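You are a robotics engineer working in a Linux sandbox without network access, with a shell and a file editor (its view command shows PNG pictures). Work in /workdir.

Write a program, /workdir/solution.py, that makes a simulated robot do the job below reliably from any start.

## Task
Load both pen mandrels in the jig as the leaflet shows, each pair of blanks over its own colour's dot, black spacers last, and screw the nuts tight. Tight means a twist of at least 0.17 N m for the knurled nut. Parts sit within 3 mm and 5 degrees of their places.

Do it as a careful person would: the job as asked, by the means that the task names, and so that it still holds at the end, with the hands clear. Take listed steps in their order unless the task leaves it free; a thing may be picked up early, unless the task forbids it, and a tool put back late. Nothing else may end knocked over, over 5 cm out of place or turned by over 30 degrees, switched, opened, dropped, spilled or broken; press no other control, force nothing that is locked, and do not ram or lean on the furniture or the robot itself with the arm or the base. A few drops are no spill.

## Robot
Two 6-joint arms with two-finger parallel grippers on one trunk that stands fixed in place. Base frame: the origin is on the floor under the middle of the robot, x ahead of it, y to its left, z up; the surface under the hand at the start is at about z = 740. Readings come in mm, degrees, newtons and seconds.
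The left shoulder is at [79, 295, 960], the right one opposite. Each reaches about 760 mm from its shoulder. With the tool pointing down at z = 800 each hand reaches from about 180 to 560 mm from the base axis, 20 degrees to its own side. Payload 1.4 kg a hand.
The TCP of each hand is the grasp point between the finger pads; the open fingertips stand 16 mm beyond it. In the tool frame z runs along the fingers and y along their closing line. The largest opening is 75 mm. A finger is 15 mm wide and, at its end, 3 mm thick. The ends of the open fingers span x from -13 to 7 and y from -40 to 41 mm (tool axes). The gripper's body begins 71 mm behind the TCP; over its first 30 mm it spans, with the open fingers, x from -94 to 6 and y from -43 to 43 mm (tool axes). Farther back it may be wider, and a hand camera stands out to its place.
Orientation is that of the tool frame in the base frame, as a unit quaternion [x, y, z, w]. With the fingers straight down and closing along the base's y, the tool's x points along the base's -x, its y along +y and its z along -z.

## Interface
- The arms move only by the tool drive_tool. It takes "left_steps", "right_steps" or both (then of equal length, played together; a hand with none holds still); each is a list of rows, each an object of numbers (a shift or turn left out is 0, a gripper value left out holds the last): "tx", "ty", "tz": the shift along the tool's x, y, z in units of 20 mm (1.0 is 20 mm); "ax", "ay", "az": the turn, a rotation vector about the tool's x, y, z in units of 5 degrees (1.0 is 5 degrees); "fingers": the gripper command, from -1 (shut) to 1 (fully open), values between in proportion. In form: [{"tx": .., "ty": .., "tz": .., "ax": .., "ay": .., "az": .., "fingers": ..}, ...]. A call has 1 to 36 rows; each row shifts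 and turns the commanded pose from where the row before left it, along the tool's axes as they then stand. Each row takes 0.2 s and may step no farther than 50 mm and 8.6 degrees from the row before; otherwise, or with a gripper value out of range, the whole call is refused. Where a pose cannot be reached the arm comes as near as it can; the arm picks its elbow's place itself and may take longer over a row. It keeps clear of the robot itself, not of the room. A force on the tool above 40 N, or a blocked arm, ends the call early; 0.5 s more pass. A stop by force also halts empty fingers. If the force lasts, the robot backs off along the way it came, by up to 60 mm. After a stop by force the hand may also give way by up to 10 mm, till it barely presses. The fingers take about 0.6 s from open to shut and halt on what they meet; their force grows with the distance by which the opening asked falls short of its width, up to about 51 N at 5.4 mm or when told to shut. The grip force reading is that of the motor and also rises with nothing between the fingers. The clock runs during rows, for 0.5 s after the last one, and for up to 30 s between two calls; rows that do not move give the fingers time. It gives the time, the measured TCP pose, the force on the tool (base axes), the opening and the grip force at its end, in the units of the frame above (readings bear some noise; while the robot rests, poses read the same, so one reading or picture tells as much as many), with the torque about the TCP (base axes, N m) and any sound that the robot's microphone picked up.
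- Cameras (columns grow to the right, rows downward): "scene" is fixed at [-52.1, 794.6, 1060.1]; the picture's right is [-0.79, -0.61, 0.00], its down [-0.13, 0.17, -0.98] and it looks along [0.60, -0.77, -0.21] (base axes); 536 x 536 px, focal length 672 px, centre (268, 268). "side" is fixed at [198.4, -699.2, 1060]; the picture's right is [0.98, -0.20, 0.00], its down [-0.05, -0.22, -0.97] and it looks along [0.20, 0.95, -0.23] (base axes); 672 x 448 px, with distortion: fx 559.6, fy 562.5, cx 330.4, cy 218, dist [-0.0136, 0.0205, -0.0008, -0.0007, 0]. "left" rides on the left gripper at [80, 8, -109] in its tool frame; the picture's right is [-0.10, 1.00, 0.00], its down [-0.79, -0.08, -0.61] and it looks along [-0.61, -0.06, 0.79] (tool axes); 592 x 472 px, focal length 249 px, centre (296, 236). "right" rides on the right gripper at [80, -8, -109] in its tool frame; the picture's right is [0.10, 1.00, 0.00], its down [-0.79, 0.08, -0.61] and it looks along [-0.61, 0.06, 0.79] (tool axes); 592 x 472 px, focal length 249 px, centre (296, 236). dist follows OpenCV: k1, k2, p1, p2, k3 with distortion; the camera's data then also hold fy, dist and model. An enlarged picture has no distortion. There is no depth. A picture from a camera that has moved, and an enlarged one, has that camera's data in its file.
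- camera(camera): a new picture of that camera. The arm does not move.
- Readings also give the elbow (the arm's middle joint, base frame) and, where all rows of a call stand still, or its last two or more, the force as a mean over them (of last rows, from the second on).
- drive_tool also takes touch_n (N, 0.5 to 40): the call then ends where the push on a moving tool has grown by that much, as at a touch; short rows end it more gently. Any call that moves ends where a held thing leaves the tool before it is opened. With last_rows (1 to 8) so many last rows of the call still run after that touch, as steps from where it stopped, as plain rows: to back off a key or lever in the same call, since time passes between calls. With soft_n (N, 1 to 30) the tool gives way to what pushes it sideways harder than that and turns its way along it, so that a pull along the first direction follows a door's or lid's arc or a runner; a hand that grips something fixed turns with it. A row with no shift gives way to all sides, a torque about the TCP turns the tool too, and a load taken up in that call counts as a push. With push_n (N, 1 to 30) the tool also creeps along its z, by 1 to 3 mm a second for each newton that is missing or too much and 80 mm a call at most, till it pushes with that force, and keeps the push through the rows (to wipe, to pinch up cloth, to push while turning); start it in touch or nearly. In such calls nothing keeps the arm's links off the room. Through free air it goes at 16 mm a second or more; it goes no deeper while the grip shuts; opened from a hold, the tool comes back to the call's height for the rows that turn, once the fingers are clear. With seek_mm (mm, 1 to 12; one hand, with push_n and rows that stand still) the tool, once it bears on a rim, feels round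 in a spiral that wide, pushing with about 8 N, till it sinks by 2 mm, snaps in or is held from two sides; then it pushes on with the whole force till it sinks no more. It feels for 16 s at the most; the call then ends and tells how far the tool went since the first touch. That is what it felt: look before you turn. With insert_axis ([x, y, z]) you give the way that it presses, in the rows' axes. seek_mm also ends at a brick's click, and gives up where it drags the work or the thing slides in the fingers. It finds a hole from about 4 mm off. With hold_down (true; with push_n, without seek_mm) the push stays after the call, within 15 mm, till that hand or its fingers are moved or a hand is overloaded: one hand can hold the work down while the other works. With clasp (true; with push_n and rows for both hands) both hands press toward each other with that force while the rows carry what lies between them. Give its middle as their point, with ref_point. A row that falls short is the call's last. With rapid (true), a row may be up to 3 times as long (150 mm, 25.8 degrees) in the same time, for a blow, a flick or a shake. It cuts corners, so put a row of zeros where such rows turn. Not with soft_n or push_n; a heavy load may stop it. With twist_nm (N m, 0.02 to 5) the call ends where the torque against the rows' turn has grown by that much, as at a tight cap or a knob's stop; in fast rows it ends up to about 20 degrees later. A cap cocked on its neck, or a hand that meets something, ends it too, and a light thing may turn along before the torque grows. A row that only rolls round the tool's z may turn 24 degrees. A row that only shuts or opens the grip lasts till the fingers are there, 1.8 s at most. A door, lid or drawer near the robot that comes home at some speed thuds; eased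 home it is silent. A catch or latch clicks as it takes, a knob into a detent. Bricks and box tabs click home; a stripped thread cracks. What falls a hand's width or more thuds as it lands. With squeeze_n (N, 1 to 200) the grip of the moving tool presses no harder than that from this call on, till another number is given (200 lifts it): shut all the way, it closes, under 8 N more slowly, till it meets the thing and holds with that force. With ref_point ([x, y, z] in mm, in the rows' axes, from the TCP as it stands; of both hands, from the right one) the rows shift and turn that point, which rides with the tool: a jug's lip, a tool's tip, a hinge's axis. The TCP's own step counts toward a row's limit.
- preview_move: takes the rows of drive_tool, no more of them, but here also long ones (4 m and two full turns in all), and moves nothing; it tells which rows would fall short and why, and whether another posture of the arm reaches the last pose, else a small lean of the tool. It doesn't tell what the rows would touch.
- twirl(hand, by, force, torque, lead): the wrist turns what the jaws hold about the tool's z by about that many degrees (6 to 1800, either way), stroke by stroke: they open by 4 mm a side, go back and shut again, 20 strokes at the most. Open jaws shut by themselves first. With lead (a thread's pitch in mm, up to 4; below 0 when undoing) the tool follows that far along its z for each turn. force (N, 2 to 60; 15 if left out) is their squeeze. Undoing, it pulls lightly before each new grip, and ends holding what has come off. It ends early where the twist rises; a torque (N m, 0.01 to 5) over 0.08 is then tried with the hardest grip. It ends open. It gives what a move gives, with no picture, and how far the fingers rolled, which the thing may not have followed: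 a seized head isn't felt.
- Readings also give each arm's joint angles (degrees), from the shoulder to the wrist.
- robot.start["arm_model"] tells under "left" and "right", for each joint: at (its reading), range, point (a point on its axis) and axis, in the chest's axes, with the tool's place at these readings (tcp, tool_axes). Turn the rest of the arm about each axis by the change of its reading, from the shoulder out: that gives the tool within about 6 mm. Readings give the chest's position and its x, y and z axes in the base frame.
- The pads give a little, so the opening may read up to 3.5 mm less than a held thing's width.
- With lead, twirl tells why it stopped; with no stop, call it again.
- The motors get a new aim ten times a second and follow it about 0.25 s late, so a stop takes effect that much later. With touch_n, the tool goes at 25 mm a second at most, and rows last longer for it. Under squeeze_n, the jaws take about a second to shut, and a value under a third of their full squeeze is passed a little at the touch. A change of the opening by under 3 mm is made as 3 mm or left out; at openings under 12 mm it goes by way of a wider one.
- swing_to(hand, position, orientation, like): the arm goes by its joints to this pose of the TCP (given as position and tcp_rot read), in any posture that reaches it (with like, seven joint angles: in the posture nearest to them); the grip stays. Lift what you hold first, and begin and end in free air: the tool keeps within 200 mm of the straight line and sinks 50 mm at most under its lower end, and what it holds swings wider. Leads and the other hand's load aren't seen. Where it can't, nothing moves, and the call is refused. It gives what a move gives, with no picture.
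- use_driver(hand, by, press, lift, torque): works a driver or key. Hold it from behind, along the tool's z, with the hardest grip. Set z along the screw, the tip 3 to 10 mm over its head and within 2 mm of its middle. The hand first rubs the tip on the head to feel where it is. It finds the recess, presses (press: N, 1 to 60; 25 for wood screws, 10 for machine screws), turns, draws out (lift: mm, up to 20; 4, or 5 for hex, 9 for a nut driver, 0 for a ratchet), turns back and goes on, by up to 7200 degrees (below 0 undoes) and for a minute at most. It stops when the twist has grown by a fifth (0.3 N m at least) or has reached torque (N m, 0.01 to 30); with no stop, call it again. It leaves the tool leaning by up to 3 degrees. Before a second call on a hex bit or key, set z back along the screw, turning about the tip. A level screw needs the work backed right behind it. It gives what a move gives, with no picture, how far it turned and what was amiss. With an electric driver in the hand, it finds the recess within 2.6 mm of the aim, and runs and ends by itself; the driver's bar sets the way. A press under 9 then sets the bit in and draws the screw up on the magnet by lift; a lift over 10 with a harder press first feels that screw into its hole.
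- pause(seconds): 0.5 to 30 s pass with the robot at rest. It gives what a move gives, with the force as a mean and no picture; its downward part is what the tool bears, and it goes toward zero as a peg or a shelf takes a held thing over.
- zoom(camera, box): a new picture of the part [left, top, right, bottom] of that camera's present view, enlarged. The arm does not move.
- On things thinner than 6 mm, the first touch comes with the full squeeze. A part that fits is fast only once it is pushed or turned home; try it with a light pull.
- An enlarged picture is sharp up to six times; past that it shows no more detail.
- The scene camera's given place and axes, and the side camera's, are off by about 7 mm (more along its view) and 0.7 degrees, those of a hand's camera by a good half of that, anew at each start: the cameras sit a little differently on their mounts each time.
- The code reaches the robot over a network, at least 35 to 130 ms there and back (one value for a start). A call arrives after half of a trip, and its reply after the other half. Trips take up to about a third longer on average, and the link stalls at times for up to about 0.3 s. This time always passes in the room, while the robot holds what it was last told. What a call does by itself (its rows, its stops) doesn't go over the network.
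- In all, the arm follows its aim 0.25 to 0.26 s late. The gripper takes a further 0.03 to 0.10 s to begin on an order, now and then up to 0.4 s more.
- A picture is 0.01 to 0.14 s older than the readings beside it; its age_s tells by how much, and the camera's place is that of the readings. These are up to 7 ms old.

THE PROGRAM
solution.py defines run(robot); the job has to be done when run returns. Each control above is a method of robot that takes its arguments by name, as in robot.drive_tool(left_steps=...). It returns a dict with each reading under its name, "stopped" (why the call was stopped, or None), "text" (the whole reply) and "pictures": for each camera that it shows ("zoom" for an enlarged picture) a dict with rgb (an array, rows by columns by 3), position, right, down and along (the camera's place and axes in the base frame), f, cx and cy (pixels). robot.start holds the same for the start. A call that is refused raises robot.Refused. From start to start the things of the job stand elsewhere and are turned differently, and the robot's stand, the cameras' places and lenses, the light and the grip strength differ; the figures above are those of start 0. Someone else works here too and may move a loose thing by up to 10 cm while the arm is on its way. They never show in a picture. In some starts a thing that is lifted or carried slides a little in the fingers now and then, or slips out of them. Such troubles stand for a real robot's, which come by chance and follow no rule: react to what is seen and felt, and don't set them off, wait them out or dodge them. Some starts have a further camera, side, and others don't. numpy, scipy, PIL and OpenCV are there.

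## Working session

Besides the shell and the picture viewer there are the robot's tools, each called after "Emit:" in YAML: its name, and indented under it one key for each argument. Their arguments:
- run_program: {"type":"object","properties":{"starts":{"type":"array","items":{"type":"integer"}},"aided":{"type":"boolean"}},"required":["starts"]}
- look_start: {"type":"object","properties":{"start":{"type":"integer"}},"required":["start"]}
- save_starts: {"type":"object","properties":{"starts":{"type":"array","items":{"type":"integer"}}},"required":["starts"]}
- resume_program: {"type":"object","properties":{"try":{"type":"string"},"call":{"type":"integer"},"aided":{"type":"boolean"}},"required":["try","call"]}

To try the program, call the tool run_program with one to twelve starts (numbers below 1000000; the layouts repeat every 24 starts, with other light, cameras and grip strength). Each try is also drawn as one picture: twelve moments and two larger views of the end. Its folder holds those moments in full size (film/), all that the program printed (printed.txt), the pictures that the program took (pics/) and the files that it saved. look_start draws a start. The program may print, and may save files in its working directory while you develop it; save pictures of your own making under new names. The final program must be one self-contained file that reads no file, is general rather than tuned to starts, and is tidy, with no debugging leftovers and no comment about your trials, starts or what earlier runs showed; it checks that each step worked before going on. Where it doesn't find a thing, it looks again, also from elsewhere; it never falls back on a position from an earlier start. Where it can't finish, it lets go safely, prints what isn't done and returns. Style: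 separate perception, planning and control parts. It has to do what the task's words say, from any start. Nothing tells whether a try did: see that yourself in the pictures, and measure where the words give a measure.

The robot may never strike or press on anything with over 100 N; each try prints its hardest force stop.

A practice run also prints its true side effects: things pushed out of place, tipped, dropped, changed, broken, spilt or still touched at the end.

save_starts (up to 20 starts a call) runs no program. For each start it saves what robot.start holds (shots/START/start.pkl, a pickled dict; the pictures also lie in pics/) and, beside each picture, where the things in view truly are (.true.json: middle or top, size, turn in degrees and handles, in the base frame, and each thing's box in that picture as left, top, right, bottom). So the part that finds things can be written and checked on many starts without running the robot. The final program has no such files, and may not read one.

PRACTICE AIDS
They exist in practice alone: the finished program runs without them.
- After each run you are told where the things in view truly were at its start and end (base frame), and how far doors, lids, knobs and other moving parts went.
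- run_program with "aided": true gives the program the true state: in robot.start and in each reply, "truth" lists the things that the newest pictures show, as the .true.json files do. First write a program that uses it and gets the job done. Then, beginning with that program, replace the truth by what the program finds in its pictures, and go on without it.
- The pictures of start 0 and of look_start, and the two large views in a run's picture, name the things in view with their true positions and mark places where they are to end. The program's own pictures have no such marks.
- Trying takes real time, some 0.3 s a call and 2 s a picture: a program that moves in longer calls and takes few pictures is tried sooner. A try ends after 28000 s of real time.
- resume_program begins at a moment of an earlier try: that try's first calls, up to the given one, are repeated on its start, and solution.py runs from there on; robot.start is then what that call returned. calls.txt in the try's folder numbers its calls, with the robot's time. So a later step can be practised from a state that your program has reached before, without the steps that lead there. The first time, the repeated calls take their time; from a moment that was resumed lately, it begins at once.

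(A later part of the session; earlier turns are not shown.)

```bash
cd /workdir; cat src/d_planning.py | head -400
```

```text
# ======================================================================================
# Planning
# ======================================================================================

FAR = 60.0                                               # clearances count up to this


def finger_balls():
    """Balls (x, y, z, radius) that fill one finger; y counts from its inner face."""
    balls = []
    for z in (14, 10.5, 6, 0.5, -6, -14, -23, -33, -44, -56):
        radius = (3 + 0.3 * (16 - z)) / 2
        low, high = np.interp(z, [-56, -44, -23, 14], [-98, -84, -44, -6.5]) + 1.3 * radius, 6.5 - radius
        balls += [(x, radius, z, radius) for x in np.linspace(low, high, int((high - low) / radius / 1.6) + 2)]
    return np.array(balls)


FINGER_BALLS = finger_balls()
HAND_BALLS = np.array([(x, y, -75, 14) for x in (-83, -63, -44, -25, -5) for y in (-32, -11, 11, 32)]
                      + [(-80, 0, -96, 16)] + [(-43, 0, z, 31) for z in (-105, -130, -155, -178)]
                      + [(x, 0, -118, 9) for x in (0, 14, 28, 42, 56, 70)])
CAMERA_BALL = np.array([0, 0, -12, 19.0])                # in the camera's axes


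def prisms(body):
    """Rounded prisms (half x, half y, rounding, low, high) that bound a body."""
    if body.kind == "jig":
        return [(*JIG_HALF, 0, 0, JIG_HEIGHT), (*JIG_FOOT, 0, 0, FOOT_HEIGHT)]
    if body.kind == "rack":
        return [(*RACK_HALF, 0, 0, RACK_HEIGHT), (*RACK_FOOT, 0, 0, FOOT_HEIGHT)]
    if body.kind == "mandrel":
        return [(0, 0, SHANK_RADIUS, 0, SHANK), (0, 0, COLLAR_FLAT * 1.15, SHANK, COLLAR_TOP),
                (0, 0, ROD_RADIUS, COLLAR_TOP, MANDREL)]
    radius, height = PARTS[body.kind]
    return [(radius, radius, 0, 0, height) if body.kind in BLANKS else (0, 0, radius, 0, height)]


def block(low, high):
    """An upright box as a solid."""
    return pose_of(np.add(low, high) / 2, np.eye(3)), np.subtract(high, low) / 2, 0.0


def solids_of(body):
    berth = 2.5 * (body.kind in BLANKS)                  # a blank tips over easily
    return [(pose_of(body.point([0, 0, (low + high) / 2]), body.axes), np.array([x, y, (high - low) / 2 + berth]),
             rounding + berth) for x, y, rounding, low, high in prisms(body)]


def column(place, radius, height=75.0):
    return pose_of(place + height / 2 * UP, np.eye(3)), np.array([0, 0, height / 2]), radius


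def balls_of(body):
    """Balls that cover a body, in the frame that it is posed in."""
    balls = []
    for x, y, rounding, low, high in prisms(body):
        radius = np.hypot(x, y) + rounding
        inset = min(radius, (high - low) / 2)
        for z in np.linspace(low + inset, high - inset, int((high - low) / (radius + 6)) + 1):
            balls.append((*body.point([0, 0, z]), radius))
    return np.array(balls)


def hulls_of(body):
    """Sets of points whose hulls cover a body."""
    hulls = []
    for x, y, rounding, low, high in prisms(body):
        corners = np.array(list(product({x, -x}, {y, -y}, (low - 0.5, high + 0.5))))
        hulls.append(body.point(np.vstack(corners[:, None] + arc(rounding + 1 + min(x, 10) / 4, 0, 12)[:, :3])))
    return hulls


def finger_hulls(pose, gap):
    """Sets of points whose hulls cover the ends of the fingers."""
    corners = np.array([(x, gap / 2 + y, z) for z, thick, low in ((18, 5, -9), (-14, 15, -36)) for x in (low, 9) for y in (-2, thick)])
    return [carried(pose, corners * [1, side, 1]) for side in (1, -1)]


def distances(points, solids):
    """From each point to the nearest solid."""
    flat = points.reshape(-1, 3)
    nearest = np.full(len(flat), 2 * FAR)
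    columns = np.ascontiguousarray(flat.T)
    for pose, half, rounding in solids:
        bounds = np.abs(pose[:3, :3]) @ (half + [rounding, rounding, 0]) + 1.5 * FAR
        near = np.flatnonzero((np.abs(columns - pose[:3, 3:]) < bounds[:, None]).all(0))
        x, y, z = np.abs(pose[:3, :3].T @ (columns[:, near] - pose[:3, 3:])) - half[:, None]
        side = np.hypot(np.maximum(x, 0), np.maximum(y, 0)) + np.minimum(np.maximum(x, y), 0) - rounding
        gap = np.hypot(np.maximum(side, 0), np.maximum(z, 0)) + np.minimum(np.maximum(side, z), 0)
        nearest[near] = np.minimum(nearest[near], gap)
    return nearest.reshape(points.shape[:-1])


class World:
    """What is known to be on the table."""
    STAND = [block((-200, -420, 770), (160, 420, 850))]
    UNSEEN = [block((AREA[0][0], -1000, TABLE), (1200, 1000, TABLE + RACK_SEAT + MANDREL + 5))]

    def __init__(self):
        self.bodies, self.jig, self.clutter = [], None, list(self.UNSEEN)
        self.stacks, self.spots, self.mishaps = [], None, []

    def solids(self, without=()):
        return self.STAND + self.clutter + [solid for body in self.bodies if body not in without
                                            for solid in solids_of(body)]

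    def of_kind(self, *kinds):
        return [body for body in self.bodies if body.kind in kinds]

    def loose(self, *kinds):
        """Those that are not yet in the jig."""
        return [body for body in self.of_kind(*kinds) if not any(body in stack.bodies for stack in self.stacks)]

    def missing(self):
        """The kinds of which the map holds too few."""
        return [kind for kind, count in COUNTS.items() if len(self.of_kind(kind)) < count]

    def misgivings(self, chain, poses):
        """What it costs to use tool poses like those at which a step has failed."""
        return sum(3.0 * (np.linalg.norm(difference(poses, pose) * TURN_WEIGHT, axis=-1) < 90)
                   for other, pose in self.mishaps if other is chain)

    def changed(self, without, added=()):
        other = copy(self)
        other.bodies = [body for body in self.bodies if body not in without] + list(added)
        return other

    def mark_spots(self):
        """Places to put a part down at: those amid the things that stand on the table."""
        known = np.array([body.at[:2] for body in self.bodies], np.float32)
        grid = np.stack(np.meshgrid(*[np.arange(*ends, 20.0) for ends in AREA], TABLE), -1).reshape(-1, 3)
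        hull = cv2.convexHull(known)
        self.spots = grid[[cv2.pointPolygonTest(hull, (x, y), True) > 5 for x, y, _ in grid]]


def arm_balls(chain, joints, gap, load=None):
    """Centres and radii of balls that cover forearm, hand and load."""
    links = chain.links(joints)
    tool = links[..., 5, :, :] @ chain.tool
    camera = [*carried(chain.mount(), CAMERA_BALL[None, :3])[0], CAMERA_BALL[3]]
    balls = np.vstack([FINGER_BALLS, FINGER_BALLS * [1, -1, 1, 1], HAND_BALLS, camera] + ([balls_of(load)] if load else []))
    sides = np.sign(balls[:, 1:2]) * (np.arange(len(balls)) < 2 * len(FINGER_BALLS))[:, None]
    centres = carried(tool, balls[:, :3]) + sides * (np.asarray(gap)[..., None] / 2 * tool[..., :3, 1])[..., None, :]
    elbow, wrist, knuckle, palm = np.moveaxis(chain.riding(links, chain.points)[..., 2:, :], -2, 0)
    limb = [wrist + share * (elbow - wrist) for share in (0, 0.17, 0.34, 0.5)] + [knuckle + (knuckle - palm) / 3]
    return np.concatenate([centres, np.stack(limb, -2)], -2), np.r_[balls[:, 3], [48] * len(limb)]


def clearance(chain, joints, solids, gap, load=None, table=True):
    """How far the arm, with this opening and load, stays from the solids and from the table."""
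    centres, radii = arm_balls(chain, joints, gap, load)
    room = distances(centres, solids) - radii
    above = centres[..., 2] - radii - TABLE
    above[..., :0 if table else 2 * len(FINGER_BALLS)] = FAR
    return np.minimum(np.minimum(room, above).min(-1), FAR)


# ---- Ways through free air -------------------------------------------------------------

LEVERS = np.array([9.0, 9.0, 7.0, 4.5, 3.5, 2.5])        # mm that a degree of each joint may move the hand


def span(a, b):
    return np.linalg.norm((a - b) * LEVERS, axis=-1)


def route(chain, start, goal, solids, gap, load=None, margin=22.0):
    """Joint poses from start to goal that keep the margin, or as much of it as their ends allow."""
    ends = clearance(chain, np.array([start, goal]), solids, gap, load)
    places = chain.pose(np.array([start, goal]))[:, :3, 3]

    def free(joints):
        away = np.linalg.norm(chain.pose(joints)[:, None, :3, 3] - places, axis=-1)
        return clearance(chain, joints, solids, gap, load) >= np.minimum(margin, (ends - 1.5 + 0.08 * away).min(1))

    def passable(a, b):
        return free(np.linspace(a, b, int(span(a, b) / 14) + 3)[1:-1]).all()

    def shortened(way):
        last = next(k for k in range(len(way) - 1, 0, -1) if k == 1 or passable(way[0], way[k]))
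        return [way[0]] + (shortened(way[last:]) if last < len(way) - 1 else [way[last]])

    if passable(start, goal):
        return [start, goal]
    random = np.random.default_rng(0)
    for count in (300, 900):
        share = np.clip(random.uniform(-0.4, 1.4, (count, 1)), 0, 1)
        scatter = (random.normal(size=(count, 6)) - [0, 0.8, 0, 0, 0, 0]) * random.uniform(2, 28, (count, 1)) * [0.4, 1, 1, 0.4, 0.4, 0.3]
        scatter[:, 3] -= scatter[:, 1:3].sum(1) * random.uniform(0.5, 1, count)   # the hand keeps most of its lean
        nodes = np.clip(start + share * (goal - start) + scatter, *chain.limits.T)
        nodes = np.vstack([start, goal, nodes[free(nodes)]])
        tightness = clearance(chain, nodes, solids, gap, load).clip(10) ** -2.0
        costs, checked = (span(nodes[:, None], nodes) ** 2 + 60 ** 2) * (tightness + tightness[:, None]), set()
        for _ in range(200):
            before = dijkstra(costs, indices=1, return_predecessors=True)[1]
            if before[0] < 0:
                break
            way = [0]
            while way[-1] != 1:
                way.append(before[way[-1]])
            barred = [pair for pair in zip(way, way[1:]) if pair not in checked and not passable(*nodes[list(pair)])]
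            if not barred:
                return shortened(nodes[way])
            checked.update(zip(way, way[1:]))
            for a, b in barred:
                costs[a, b] = costs[b, a] = 0
    return None


def paced(way, step):
    """Joint poses along a way, at most step apart, easing in and out."""
    lengths = np.r_[0, np.cumsum([max(span(a, b), np.abs(a - b).sum() * step / 7.5) for a, b in zip(way, way[1:])])]
    marks = [0.0]
    while marks[-1] < lengths[-1] or len(marks) < 2:
        corner = np.abs(lengths - marks[-1]).min()
        marks.append(min(lengths[-1], marks[-1] + min(step, step / 3 + corner / 2)))
    return np.stack([np.interp(marks[1:], lengths, column) for column in np.transpose(way)], -1)


# ---- Places to look from ---------------------------------------------------------------

def in_sight(chain, joints, points, solids):
    """How well each pose's wide view would show each point, from 0 to 1."""
    cameras = chain.pose(joints) @ chain.mount()
    rays = points - cameras[:, None, :3, 3]
    local, length = rays @ cameras[:, :3, :3], np.linalg.norm(rays, axis=-1)
    across, down = np.moveaxis(local[..., :2] / np.maximum(local[..., 2:], 1), -1, 0)
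    quality = ((np.abs(across) < 1.08) & (down > -0.86) & (down < -0.2)
               & (rays[..., 2] < -0.42 * length)) * np.clip((620 - length) / 200, 0, 1)
    rows, columns = np.nonzero(quality)
    toward = rays[rows, columns] / rays[rows, columns][:, 2:]
    for rise in (12, 32, 55):
        quality[rows, columns] *= distances(points[columns] + rise * toward, solids) > 4
    return quality


def viewpoints(chain, world, count, lowest, tilts, random):
    """Random poses in free air, with the hand no lower than lowest and leaning within tilts."""
    azimuth, reach = random.uniform(-85, 85, count), random.uniform(230, 600, count)
    places = chain.points[0] * [1, 1, 0] + heading(azimuth) * reach[:, None]
    places[:, 2] = random.uniform(lowest, 1060, count)
    axes = tool_axes(azimuth + random.normal(0, 22, count), random.uniform(*tilts, count),
                     random.normal(0, 1, count) * random.choice([10, 50], count))
    joints, reached = chain.solve(pose_of(places, axes), rounds=10)
    joints = joints[reached & (places[:, 0] > AREA[0][0] + 10)]
    return joints[clearance(chain, joints, world.solids(), FULL_GAP) > 28]


# ---- Grips and transfers ---------------------------------------------------------------

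AZIMUTHS = np.arange(0.0, 360.0, 10.0)
STAND_OFF = 45.0                                         # from where the hand comes to a rod, and leaves it
EASY = 10.0                                              # transfers that cost less leave the hand ample room
ROD_PINCH = (-1, 0, 3)
JAW_ROOM = 6.0                                           # between each open finger and the thing


@dataclass(frozen=True)
class Grip:
    """The tool leans by tilt from a thing's axis; its point pinch lies on that axis at height."""
    tilt: float
    height: float
    pinch: tuple
    cost: float = 0.0
    lean: float = 0.0                                    # sideways; the closing fingers tip the thing by as much
    askew: float = 0.0                                   # from the faces of a blank
    spin: float = 0.0                                    # round the fingers

    def tool(self, azimuth):
        """The tool's pose in the thing's axes."""
        axes = yawed(azimuth + self.askew) @ turned([self.lean, 0, 0]) @ tool_axes(0, self.tilt, self.spin)
        return pose_of(self.height * UP - axes @ self.pinch, axes)


def lying_grips(body):
    """The grips with which a thing that lies can be taken from above, to be stood up."""
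    if body.kind == "mandrel":
        return [Grip(tilt, height, (-1, 0, 9), abs(tilt - 90) / 15 + abs(height - 200) / 15, spin=spin)
                for tilt, height, spin in product((70, 90, 110), (180, 195, 210), (0, 180))]
    if body.kind in BLANKS:
        return [Grip(tilt, 42, (0, 0, 10), (tilt - 58) / 4) for tilt in (58, 65, 72)]
    return [Grip(tilt, body.height / 2, (0, 0, 13), abs(tilt - 68) / 8) for tilt in (60, 68, 76)]


def steepest(body):
    """How far the tool can lean while it stands a part on the table."""
    return 57 if body.kind in BLANKS else 47


def grips_for(body):
    """The grips with which a thing can be fitted."""
    if body.lying:
        return lying_grips(body)
    if body.kind == "mandrel":
        return [Grip(tilt, height, ROD_PINCH, abs(tilt - 62) / 10 + (height - 105) / 40)
                for tilt in (57, 62, 68, 75) for height in (105, 135)]
    if body.kind in BLANKS:
        return [Grip(tilt, height, (0, 0, 7), abs(tilt - 48) / 8 + (height - 30) / 10)
                for tilt, height in ((30, 30), (37, 30), (43, 30), (48, 30), (52, 38), (43, 38), (57, 42))]
    return [Grip(tilt, 8.2 + 1.5 * (body.kind == "spacer"), (1.5, 0, 12), abs(tilt - 45) / 8) for tilt in (25, 32, 39, 45, 49)]


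def relay_grips(body):
    """The grips with which a part can be moved to a better place."""
    if body.lying:
        return lying_grips(body)
    tilts = (4, 15, 25, 32, 39, 45)
    if body.kind in BLANKS:
        return [Grip(tilt, 38, (0, 0, 7), abs(lean) / 3 + 3 * (askew != 0), lean, askew) for tilt in tilts
                for lean, askew in ((0, 0), (10, 0), (-10, 0), (0, 22), (0, 45), (0, -22))]
    return [Grip(tilt, min(body.height - 3.3, height) + tilt / 90 + abs(lean) / 9, (1.5, 0, 12),
                 abs(lean) / 5 + (height - 8) / 4, lean)
            for tilt in tilts for lean in (0, 10, -10, 20, -20) for height in (8, 14)[:1 + (body.kind == "spacer")]]


WRENCH_GRIPS = [Grip(tilt, 5.5, (-2, 0, 5), abs(tilt - 45) / 10) for tilt in (39, 45, 52, 60)]


def width_of(body, askew=0.0):
    """How far a body keeps the fingers apart."""
    across = np.abs(heading(askew)).sum()
    return 2 * across * (ROD_RADIUS if body.kind == "mandrel" else PARTS[body.kind][0])


def forward(poses):
    """The level direction in which the fingers point."""
    return unit(np.cross(poses[..., :3, 1], UP))


def slack_of(chain, joints):
    return np.minimum(joints - chain.limits[:, 0], chain.limits[:, 1] - joints).min(-1)


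def stance_costs(chain, poses, stages, solids, gaps):
    """What it costs to work at each tool pose, by way of stages (back, up, least room); inf if barred."""
    costs, rows = np.zeros(poses.shape[:-2]), np.ones(poses.shape[:-2], bool)
    joints, gaps, elbow = chain.guess(poses), np.broadcast_to(gaps, costs.shape), 180.0
    for back, up, least in stages:
        joints[rows], reached = chain.solve(shifted(poses[rows], up * UP - back * forward(poses[rows])), joints[rows], 10)
        rows[rows], elbow = reached, np.minimum(elbow, joints[..., 2])
        if not rows.any():
            break
        room = clearance(chain, joints[rows], solids, gaps[rows], table=False)
        slack = slack_of(chain, joints[rows])
        costs[rows] += 6 / np.clip(room - least + 1, 0.1, 14) + 3 / (np.minimum(slack, 15) + 1)
        rows[rows] = (room > least) & (slack > 1)
        if not rows.any():
            break
    stretch = np.maximum(level_distance(poses[..., :3, 3], chain.points[0]) - 500, 0) / 90
    costs += (np.abs(joints[..., 4] - 90) / 45) ** 2 + stretch ** 2 + np.clip((62 - elbow) / 10, 0, 2.5) ** 2
    return np.where(rows, costs, np.inf)


def hidden_share(chain, poses, body, solids):
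    """How much of a part the solids hide from the camera at each tool pose."""
    eyes = (poses @ chain.mount())[..., None, :3, 3]
    radius, low = (PARTS[body.kind][0], 1) if body.kind in PARTS else (ROD_RADIUS, MANDREL - 50)
    marks = body.point(np.vstack([arc(radius, z, 4)[:, :3] for z in np.linspace(low, body.height, 3)]))
    shares = np.linspace(0.05, 0.85, 18)[:, None, None, None, None]
    return (distances(marks + shares * (eyes - marks), solids) < 2).any(0).mean(-1)


def hover_height(body, grip):
    """How far above its grip the hand first stops."""
    return 30 if body.lying else body.height - grip.height + 22


def pick_costs(chain, world, body, grips):
    """Costs of taking a body up, or of putting it down, by grip and azimuth."""
    solids, costs = world.solids([body]), np.full((len(grips), len(AZIMUTHS)), np.inf)
    columns = AZIMUTHS == 90 if body.lying else AZIMUTHS % (90 if body.kind in BLANKS else 10) == 0
    poses = body.pose @ np.array([grip.tool(AZIMUTHS[columns]) for grip in grips])
    if body.kind == "mandrel" and not body.lying:
        stages, hidden = ((0, 0, 8), (STAND_OFF, 0, 8), (0, RACK_HEIGHT, 8)), 0.0
    else:
        high = np.array([hover_height(body, grip) for grip in grips])
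        stages = ((0, 0, 2.5), (0, high.max() / 2, 2.5), (0, high.max(), 5))
        hidden = hidden_share(chain, shifted(poses, high[:, None, None] * UP), body, solids)
        hidden = np.where(hidden > 0.3, np.inf, 10 * hidden) + 2 * hidden_share(chain, poses, body, solids)
    gaps = np.c_[[width_of(body, grip.askew) + 2 * JAW_ROOM for grip in grips]]
    costs[:, columns] = stance_costs(chain, poses, stages, solids, gaps) + hidden + world.misgivings(chain, poses)
    if body.kind == "mandrel" and body.lying:
        ways = np.array([raised(pose, body, grip.height) for pose, grip in zip(poses[:, 0], grips)])
        costs[:, columns] += stance_costs(chain, ways, ((0, 0, 5),), solids, gaps).mean(1, keepdims=True) / 2
    return costs + np.c_[[grip.cost for grip in grips]]


def handier(arms, world, body):
    """A part that lies is the same from both ends; this gives it the way round that suits the hands."""
    def cost(each):
        return min(99, *(pick_costs(arm.chain, world, each, lying_grips(each)).min() for arm in arms)) - each.axes[0, 2]
    return min(body, body.flipped(), key=cost) if body.lying and body.kind in PARTS else body


def clockwise_runs(costs):
    """For how many azimuths in a row, clockwise from each, the costs stay low."""
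    return np.cumprod([np.roll(costs < 9, k, -1) for k in range(16)], 0).sum(0)
```

```bash
cd /workdir; sed -n 400,670p src/d_planning.py; cat src/h_job.py
```

```text
def fit_costs(chain, world, body, grips, stack):
    """Costs of fitting a body at its place in the jig, by grip and by azimuth from the jig's x."""
    poses = pose_of(stack.entry(body), world.jig.axes) @ np.array([grip.tool(AZIMUTHS) for grip in grips])
    depth = min(stack.entry(body)[2] - stack.seat(body)[2], 80)
    solids = world.solids((body, *stack.bodies))
    stages = ((0, 32, 10), (0, 0, 10), (0, -depth / 2, 8), (0, -depth, 6), (STAND_OFF, -depth, 8))
    costs = stance_costs(chain, poses, stages, solids, width_of(body) + 2 * JAW_ROOM) + world.misgivings(chain, poses)
    if body.kind in BLANKS:
        costs += 6 * (AZIMUTHS % 90 > 0) + np.abs(wrap(AZIMUTHS, 90)) / 10
    if body.kind == "nut":                               # its first turn should be a long one
        steps = clockwise_runs(costs)
        costs = np.where(steps > 4, costs / 2 + (16 - steps) / 3, np.inf)
    return costs


def feeling_round(radius):
    """Level offsets to try in turn: none at first, then round a circle."""
    return [np.zeros(3), *(radius * heading(np.array([180.0, 0, 90, 270, 135, 315, 45, 225])))]


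def free_depth(arm, pose, most, world):
    """How far the hand can sink from a pose, with a rod between its fingers."""
    depths = np.arange(most, 0, -2.0)[::-1]
    joints, reached = arm.chain.solve(shifted(pose, -np.outer(depths, UP)), arm.joints)
    free = reached & (clearance(arm.chain, joints, world.solids(), arm.gap + 8) > 3.5)
    return depths[np.cumprod(free) > 0].max(initial=0.0)


def free_turn(arm, pose, centre, solids):
    """How far the hand can swing from a pose, clockwise round the upright through centre."""
    angles = -np.arange(3.0, 160, 3)
    joints, reached = arm.chain.solve(swung(pose, centre, angles))
    free = (reached & (slack_of(arm.chain, joints) > 2) & (np.abs(joints[:, 4] - 90) < 60)
            & (clearance(arm.chain, joints, solids, 50) > 8))
    return angles[np.cumprod(free) > 0].min(initial=0.0)


def best_wrench(arms, world, stack):
    """The arm, grip and azimuth from which a nut on its rod can be turned farthest at a stroke."""
    nut, options = stack.bodies[-1], []
    poses = pose_of(nut.at, np.eye(3)) @ np.array([grip.tool(AZIMUTHS) for grip in WRENCH_GRIPS])
    for arm in arms:
        costs = stance_costs(arm.chain, poses, ((0, 0, 8), (0, -8, 8), (STAND_OFF, 0, 8)), world.solids(stack.bodies), 50)
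        costs = costs / 3 - clockwise_runs(costs) + np.c_[[grip.cost for grip in WRENCH_GRIPS]]
        grip, azimuth = np.unravel_index(costs.argmin(), costs.shape)
        options.append((costs.min(), arm, WRENCH_GRIPS[grip], AZIMUTHS[azimuth]))
    return min(options, key=lambda option: option[0])[1:]


class Stack:
    """One socket of the jig and what stands in it, from the mandrel up."""

    def __init__(self, jig, side):
        self.colour, self.bodies = jig.colours[side > 0], []
        self.socket, self.tight = jig.point([0, side * SOCKET_OFFSET, JIG_HEIGHT]), False

    @property
    def needs(self):
        """The kind of thing that comes next; None when all are on."""
        kind = (*ORDER, None)[len(self.bodies)]
        return self.colour if kind == "blank" else kind

    @property
    def filled(self):
        """How high up the mandrel its parts reach."""
        return FIRST_SEAT + sum(part.height for part in self.bodies[1:])

    def shift(self, change):
        for body in self.bodies:
            body.at = body.at + change

    def entry(self, body):
        """Where the body's lower face meets the socket or the rod."""
        return self.bodies[0].top if self.bodies and body.kind != "mandrel" else self.socket

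    def seat(self, body):
        if body.kind == "mandrel":
            return self.socket - (SHANK + SOCKET_DEPTH) * UP
        return self.bodies[0].point(self.filled * UP)


@dataclass(eq=False)
class Transfer:
    """One arm takes a body with a grip and brings it to a stack, to a spot on the table, or only upright."""
    arm: object
    body: Body
    grip: Grip
    taking: float                                        # azimuths, in the body's and in the goal's axes
    leaving: float
    goal: object
    cost: float


def best_transfer(arm, body, grips, taking, leaving, goal):
    """The cheapest pairing of the costs of taking a body and of leaving it."""
    costs = taking[:, :, None] + leaving[:, None, :]
    if body.kind == "mandrel":                           # its hexagon has to meet the socket's
        costs = costs + np.where((AZIMUTHS[:, None] - AZIMUTHS - HEX_TURN) % 60 == 0, 0, np.inf)
    grip, first, second = np.unravel_index(costs.argmin(), costs.shape)
    return Transfer(arm, body, grips[grip], AZIMUTHS[first], AZIMUTHS[second], goal, costs.min())


def cheapest(transfers):
    return min((each for each in transfers if each and each.cost < np.inf), key=lambda each: each.cost, default=None)


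def direct_transfer(arms, world, bodies, stack):
    """The best way to bring one of the bodies to the stack in one go; None if there is none."""
    options = []
    for arm, body in product(arms, bodies):
        if body.lying:
            continue
        grips = grips_for(body)
        taking = pick_costs(arm.chain, world, body, grips)
        if np.isfinite(taking).any():
            options.append(best_transfer(arm, body, grips, taking, fit_costs(arm.chain, world, body, grips, stack), stack))
    return cheapest(options)


def raising(arms, world, mandrel):
    """The best way to take up a mandrel that lies; None if there is none."""
    grips = lying_grips(mandrel)
    return cheapest(best_transfer(arm, mandrel, grips, pick_costs(arm.chain, world, mandrel, grips),
                                  np.zeros((len(grips), len(AZIMUTHS))), None) for arm in arms)


def within_reach(arms, world, body, most=np.inf):
    """Whether a hand can take a part up at less than this cost."""
    return any(pick_costs(arm.chain, world, body, grips).min() < most
               for grips in (grips_for(body), relay_grips(body))[:1 + (body.kind in PARTS)] for arm in arms)


def relay(arms, world, body, suits):
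    """A way to move a part to a free spot, where suits(world, part) holds; None if there is none."""
    grips, ways = relay_grips(body), []
    for arm in arms:
        taking = pick_costs(arm.chain, world, body, grips)
        best = [k for k in np.argsort(taking.min(1))[:6] if taking[k].min() < np.inf]
        standing = [replace(grips[k], lean=0, tilt=min(grips[k].tilt, steepest(body))) for k in best]
        ways += [(arm, [grips[k] for k in best], standing, taking[best])] * bool(best)
    room = distances(world.spots + 8 * UP, world.solids([body]))
    order = np.argsort(level_distance(world.spots, world.jig.point([-140, 0, 0])) / 8 - np.minimum(room, 70))
    found = []
    for spot in world.spots[order][room[order] > 30][:80 * bool(ways)]:
        if any(level_distance(spot, option.goal.at) < 35 for option in found):
            continue
        for yaw in (0, 30, -30) if body.kind in BLANKS else (0,):
            moved = replace(body, at=spot, axes=yawed(world.jig.yaw + yaw))
            after = world.changed([body], [moved])
            option = cheapest(best_transfer(arm, body, grips, taking, pick_costs(arm.chain, after, moved, standing), moved)
                              for arm, grips, standing, taking in ways)
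            if option and suits(after, moved):
                found.append(option)
                break
        if len(found) > 2:
            break
    return cheapest(found)


def blockers_of(arms, world, body):
    """The fewest neighbours that keep the hands from a part; none if moving them would not help."""
    blockers = sorted((other for other in world.loose(*PARTS) if other is not body and level_distance(other.at, body.at) < 190),
                      key=lambda other: -level_distance(other.at, body.at))
    if within_reach(arms, world, body) or not within_reach(arms, world.changed(blockers), body):
        return []
    for other in list(blockers):
        if within_reach(arms, world.changed([each for each in blockers if each is not other]), body):
            blockers.remove(other)
    return blockers


def clear_way(arms, world, body, depth=1):
    """A way to move one of the neighbours that keep the hands from a part."""
    blockers = blockers_of(arms, world, body)
    option = cheapest(relay(arms, world, other, lambda after, _: within_reach(arms, after.changed(blockers), body))
                      for other in blockers)
    return option or cheapest(clear_way(arms, world, other, depth - 1) for other in blockers if depth)


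def suiting(arms, stacks, most):
    """A test of whether a part can be taken to one of the stacks at less than this cost."""
    def suits(world, part):
        direct = cheapest(direct_transfer(arms, world, [part], stack) for stack in stacks)
        return direct is not None and direct.cost < most
    return suits


def bring_out(arms, world, bodies, stacks):
    """A step toward having one of these parts where it can be taken to one of the stacks."""
    for most in (EASY, np.inf):
        option = cheapest(relay(arms, world, body, suiting(arms, stacks, most)) for body in bodies)
        if option:
            return option
    return cheapest(clear_way(arms, world, body) for body in bodies)


def raised(pose, mandrel, height):
    """Poses by which a hand that holds a lying mandrel at this height tips it up onto its end."""
    angles = np.radians(np.arange(15.0, 91, 15))[:, None]
    return shifted(pose, height * ((np.cos(angles) - 1) * mandrel.axes[:, 2] + np.sin(angles) * UP))


def hanging_pose(arm, pose):
    """The steep pose of the tool at this place from which its camera best sees a hanging mandrel."""
    poses = pose_of(pose[:3, 3], tool_axes(bearing(forward(pose)), np.array([28.0, 18, 8, 0])))
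    joints, reached = arm.chain.solve(poses, arm.joints)
    return poses[np.argmax(reached & (slack_of(arm.chain, joints) > 3))]


def hole_under(world, place):
    """Where a mandrel stands that has slid into a hole right under this place; None if there is no hole."""
    rack = world.of_kind("rack")[0]
    floors = ([rack.point([side * RACK_PITCH / 2, 0, RACK_SEAT]) for side in (1, -1)]
              + [stack.socket - SHANK * UP for stack in world.stacks])
    return next((floor for floor in floors if level_distance(floor, place) < 12), None)


def parking_pose(arm, world):
    """The pose of the held mandrel on the nearest free spot from which it can be taken again."""
    spots = world.spots[distances(world.spots + 8 * UP, world.solids()) > 25]
    to_tool, options = np.linalg.inv(arm.load.pose), []
    for spot in sorted(spots, key=lambda spot: level_distance(spot, arm.held.at)):
        azimuths = bearing(spot - arm.chain.points[0]) + np.array([0.0, 25, -25]) - bearing(forward(to_tool))
        poses = pose_of(spot, yawed(azimuths))
        stages = ((0, 0, 10), (0, JIG_HEIGHT + 14, 10), (STAND_OFF, 0, 10))
        costs = stance_costs(arm.chain, poses @ to_tool, stages, world.solids(), FULL_GAP / 2)
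        if costs.min() < np.inf and within_reach([arm], world, arm.load.posed(poses[costs.argmin()]), 7):
            room = distances(spot[None] + 8 * UP, world.solids())[0]
            options.append((costs.min() + level_distance(spot, arm.held.at) / 40 - min(room, 60) / 10, poses[costs.argmin()]))
        if len(options) > 7:
            break
    return min(options, key=lambda option: option[0], default=(0, None))[1]


def shut_in(arms, world):
    """The parts that the hands could hardly get at with the mandrels in the jig, and the stacks as they then are."""
    later = world.changed(world.loose("mandrel", *PARTS))
    stacks = [copy(stack) for stack in world.stacks]
    for stack in stacks:
        mandrel = Body("mandrel", np.zeros(3))
        stack.bodies = [replace(mandrel, at=stack.seat(mandrel))]
        later.clutter = later.clutter + [column(stack.socket, 18, MANDREL - SHANK)]
    return [part for part in world.loose(*PARTS) if not within_reach(arms, later, part, 8)], stacks


def next_transfer(arms, world):
    """What to move next, going through the leaflet's steps on both mandrels in turn."""
    level = min(len(stack.bodies) for stack in world.stacks)
    stacks = [stack for stack in world.stacks if len(stack.bodies) == level]
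    if not any(stack.bodies for stack in world.stacks):
        parts, later = shut_in(arms, world)
        for part in parts:
            early = bring_out(arms, world, [part], later)
            if early:
                return early
    option = (cheapest(raising(arms, world, mandrel) for mandrel in world.loose("mandrel") if mandrel.lying)
              or cheapest(direct_transfer(arms, world, world.loose(stack.needs), stack) for stack in stacks))
    if option is None and level == 0:
        return cheapest(clear_way(arms, world, mandrel) for mandrel in world.loose("mandrel"))
    if option is None:
        return cheapest(bring_out(arms, world, world.loose(stack.needs), [stack]) for stack in stacks)
    if level > 0 and option.cost > EASY + 1:
        detour = relay(arms, world, option.body, suiting(arms, [option.goal], EASY))
        return detour if detour and detour.cost + 3 < option.cost else option
    return option

# ======================================================================================
# The job
# ======================================================================================

class Job:
    MOST_SETBACKS = 20

    def __init__(self, robot):
        self.world = World()
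        self.arms = [Arm(robot, side, self.world) for side in ("left", "right")]
        self.survey = Survey(self.arms, self.world)
        self.worker, self.transfer = None, None          # these stay set while a step is unfinished
        self.lost, self.doubted = None, []

    def call_up(self, arm):
        self.survey.take_turn(arm)
        self.worker = Worker(arm, self.world)
        return self.worker

    def take(self, transfer):
        worker, body = self.call_up(transfer.arm), transfer.body
        try:
            worker.take(body, transfer.grip, transfer.taking)
        except Trouble as trouble:
            self.world.mishaps.append((transfer.arm.chain, body.pose @ transfer.grip.tool(transfer.taking)))
            if not isinstance(trouble, (Retry, Barred)):
                self.doubt(body)
            raise

    def doubt(self, body):
        """A thing that was not where the map has it is taken off the map; one in a hole only the third time."""
        self.doubted.append(body)
        if body in self.world.bodies and (hole_under(self.world, body.at) is None or self.doubted.count(body) > 2):
            self.world.bodies.remove(body)

    def deliver(self, transfer):
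        worker, goal, grip, kind = self.worker, transfer.goal, transfer.grip, transfer.body.kind
        if goal is None:
            return worker.set_mandrel_aside()
        if isinstance(goal, Body):
            return worker.put_down(goal.at, grip, goal.yaw + transfer.leaving + grip.askew)
        fit_in = {"mandrel": worker.insert_mandrel, "nut": worker.start_nut}.get(kind, worker.thread_part)
        for attempts_left in (3, 2, 1, 0):
            try:
                return fit_in(goal, self.world.jig.yaw + transfer.leaving)
            except Trouble as trouble:
                if not worker.holds():
                    raise
                if not attempts_left:
                    entry = pose_of(goal.entry(transfer.body), self.world.jig.axes)
                    self.world.mishaps.append((transfer.arm.chain, entry @ grip.tool(transfer.leaving)))
                    raise
                print(f"Trying again: {trouble}.")
            if kind == "mandrel":
                worker.raise_mandrel()
            else:
                worker.arm.back_off()

    def recover(self):
        """Get the hand empty and into the open after a setback."""
        worker, arm, transfer = self.worker, self.worker.arm, self.transfer
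        kind, goal, self.lost = transfer.body.kind, transfer.goal, arm.pose[:3, 3]
        if worker.holds() and kind == "mandrel":
            return worker.set_mandrel_aside()
        if worker.holds():
            arm.back_off()
            return worker.put_down(transfer.body.middle * [1, 1, 0] + TABLE * UP, transfer.grip,
                                   transfer.body.yaw + transfer.taking + transfer.grip.askew)
        arm.open(min(arm.gap + 2 * JAW_ROOM, FULL_GAP))
        arm.back_off()
        if (isinstance(goal, Stack) and goal.bodies and goal.needs == kind and kind in self.world.missing()
                and level_distance(self.lost, goal.socket) < 80):
            worker.look_on_rod(goal, kind, transfer.grip, self.world.jig.yaw + transfer.leaving)

    def step(self):
        """Do the next thing that is left to do."""
        loose_nuts = [stack for stack in self.world.stacks if stack.needs is None and not stack.tight]
        if self.worker:
            self.recover()
        elif self.world.missing():
            self.survey.review(self.world.jig.at if self.lost is None else self.lost)
        elif loose_nuts:
            arm, grip, azimuth = best_wrench(self.arms, self.world, loose_nuts[0])
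            self.call_up(arm).screw_down(loose_nuts[0], grip, azimuth)
        else:
            transfer = next_transfer(self.arms, self.world)
            if transfer is None:
                raise Hopeless("no hand can get at the next part")
            self.transfer = transfer
            self.take(transfer)
            self.deliver(transfer)
        self.worker = None

    def work(self):
        self.survey.run()
        setbacks = 0
        while self.worker or not all(stack.tight for stack in self.world.stacks):
            try:
                self.step()
            except Trouble as trouble:
                print(f"Setback: {trouble}.")
                setbacks += 1
                if setbacks > self.MOST_SETBACKS:
                    raise Hopeless("there were too many setbacks") from trouble

    def finish(self):
        """Leave the hands empty and clear, and tell what is left undone."""
        for _ in range(2):
            with suppress(Trouble):
                if self.worker:
                    self.recover()
                self.worker = None
        for arm in self.arms:
            with suppress(Trouble):
                arm.park()
        for stack in self.world.stacks:
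            if stack.needs:
                print(f"The {stack.colour} side still lacks: {', '.join(ORDER[len(stack.bodies):])}.")
            elif not stack.tight:
                print(f"The nut on the {stack.colour} side is not tight.")


def run(robot):
    job = Job(robot)
    try:
        job.work()
        print("Both mandrels are loaded and their nuts are tight.")
    except (Hopeless, Trouble) as reason:
        print(f"The job is not done: {reason}.")
    job.finish()
```

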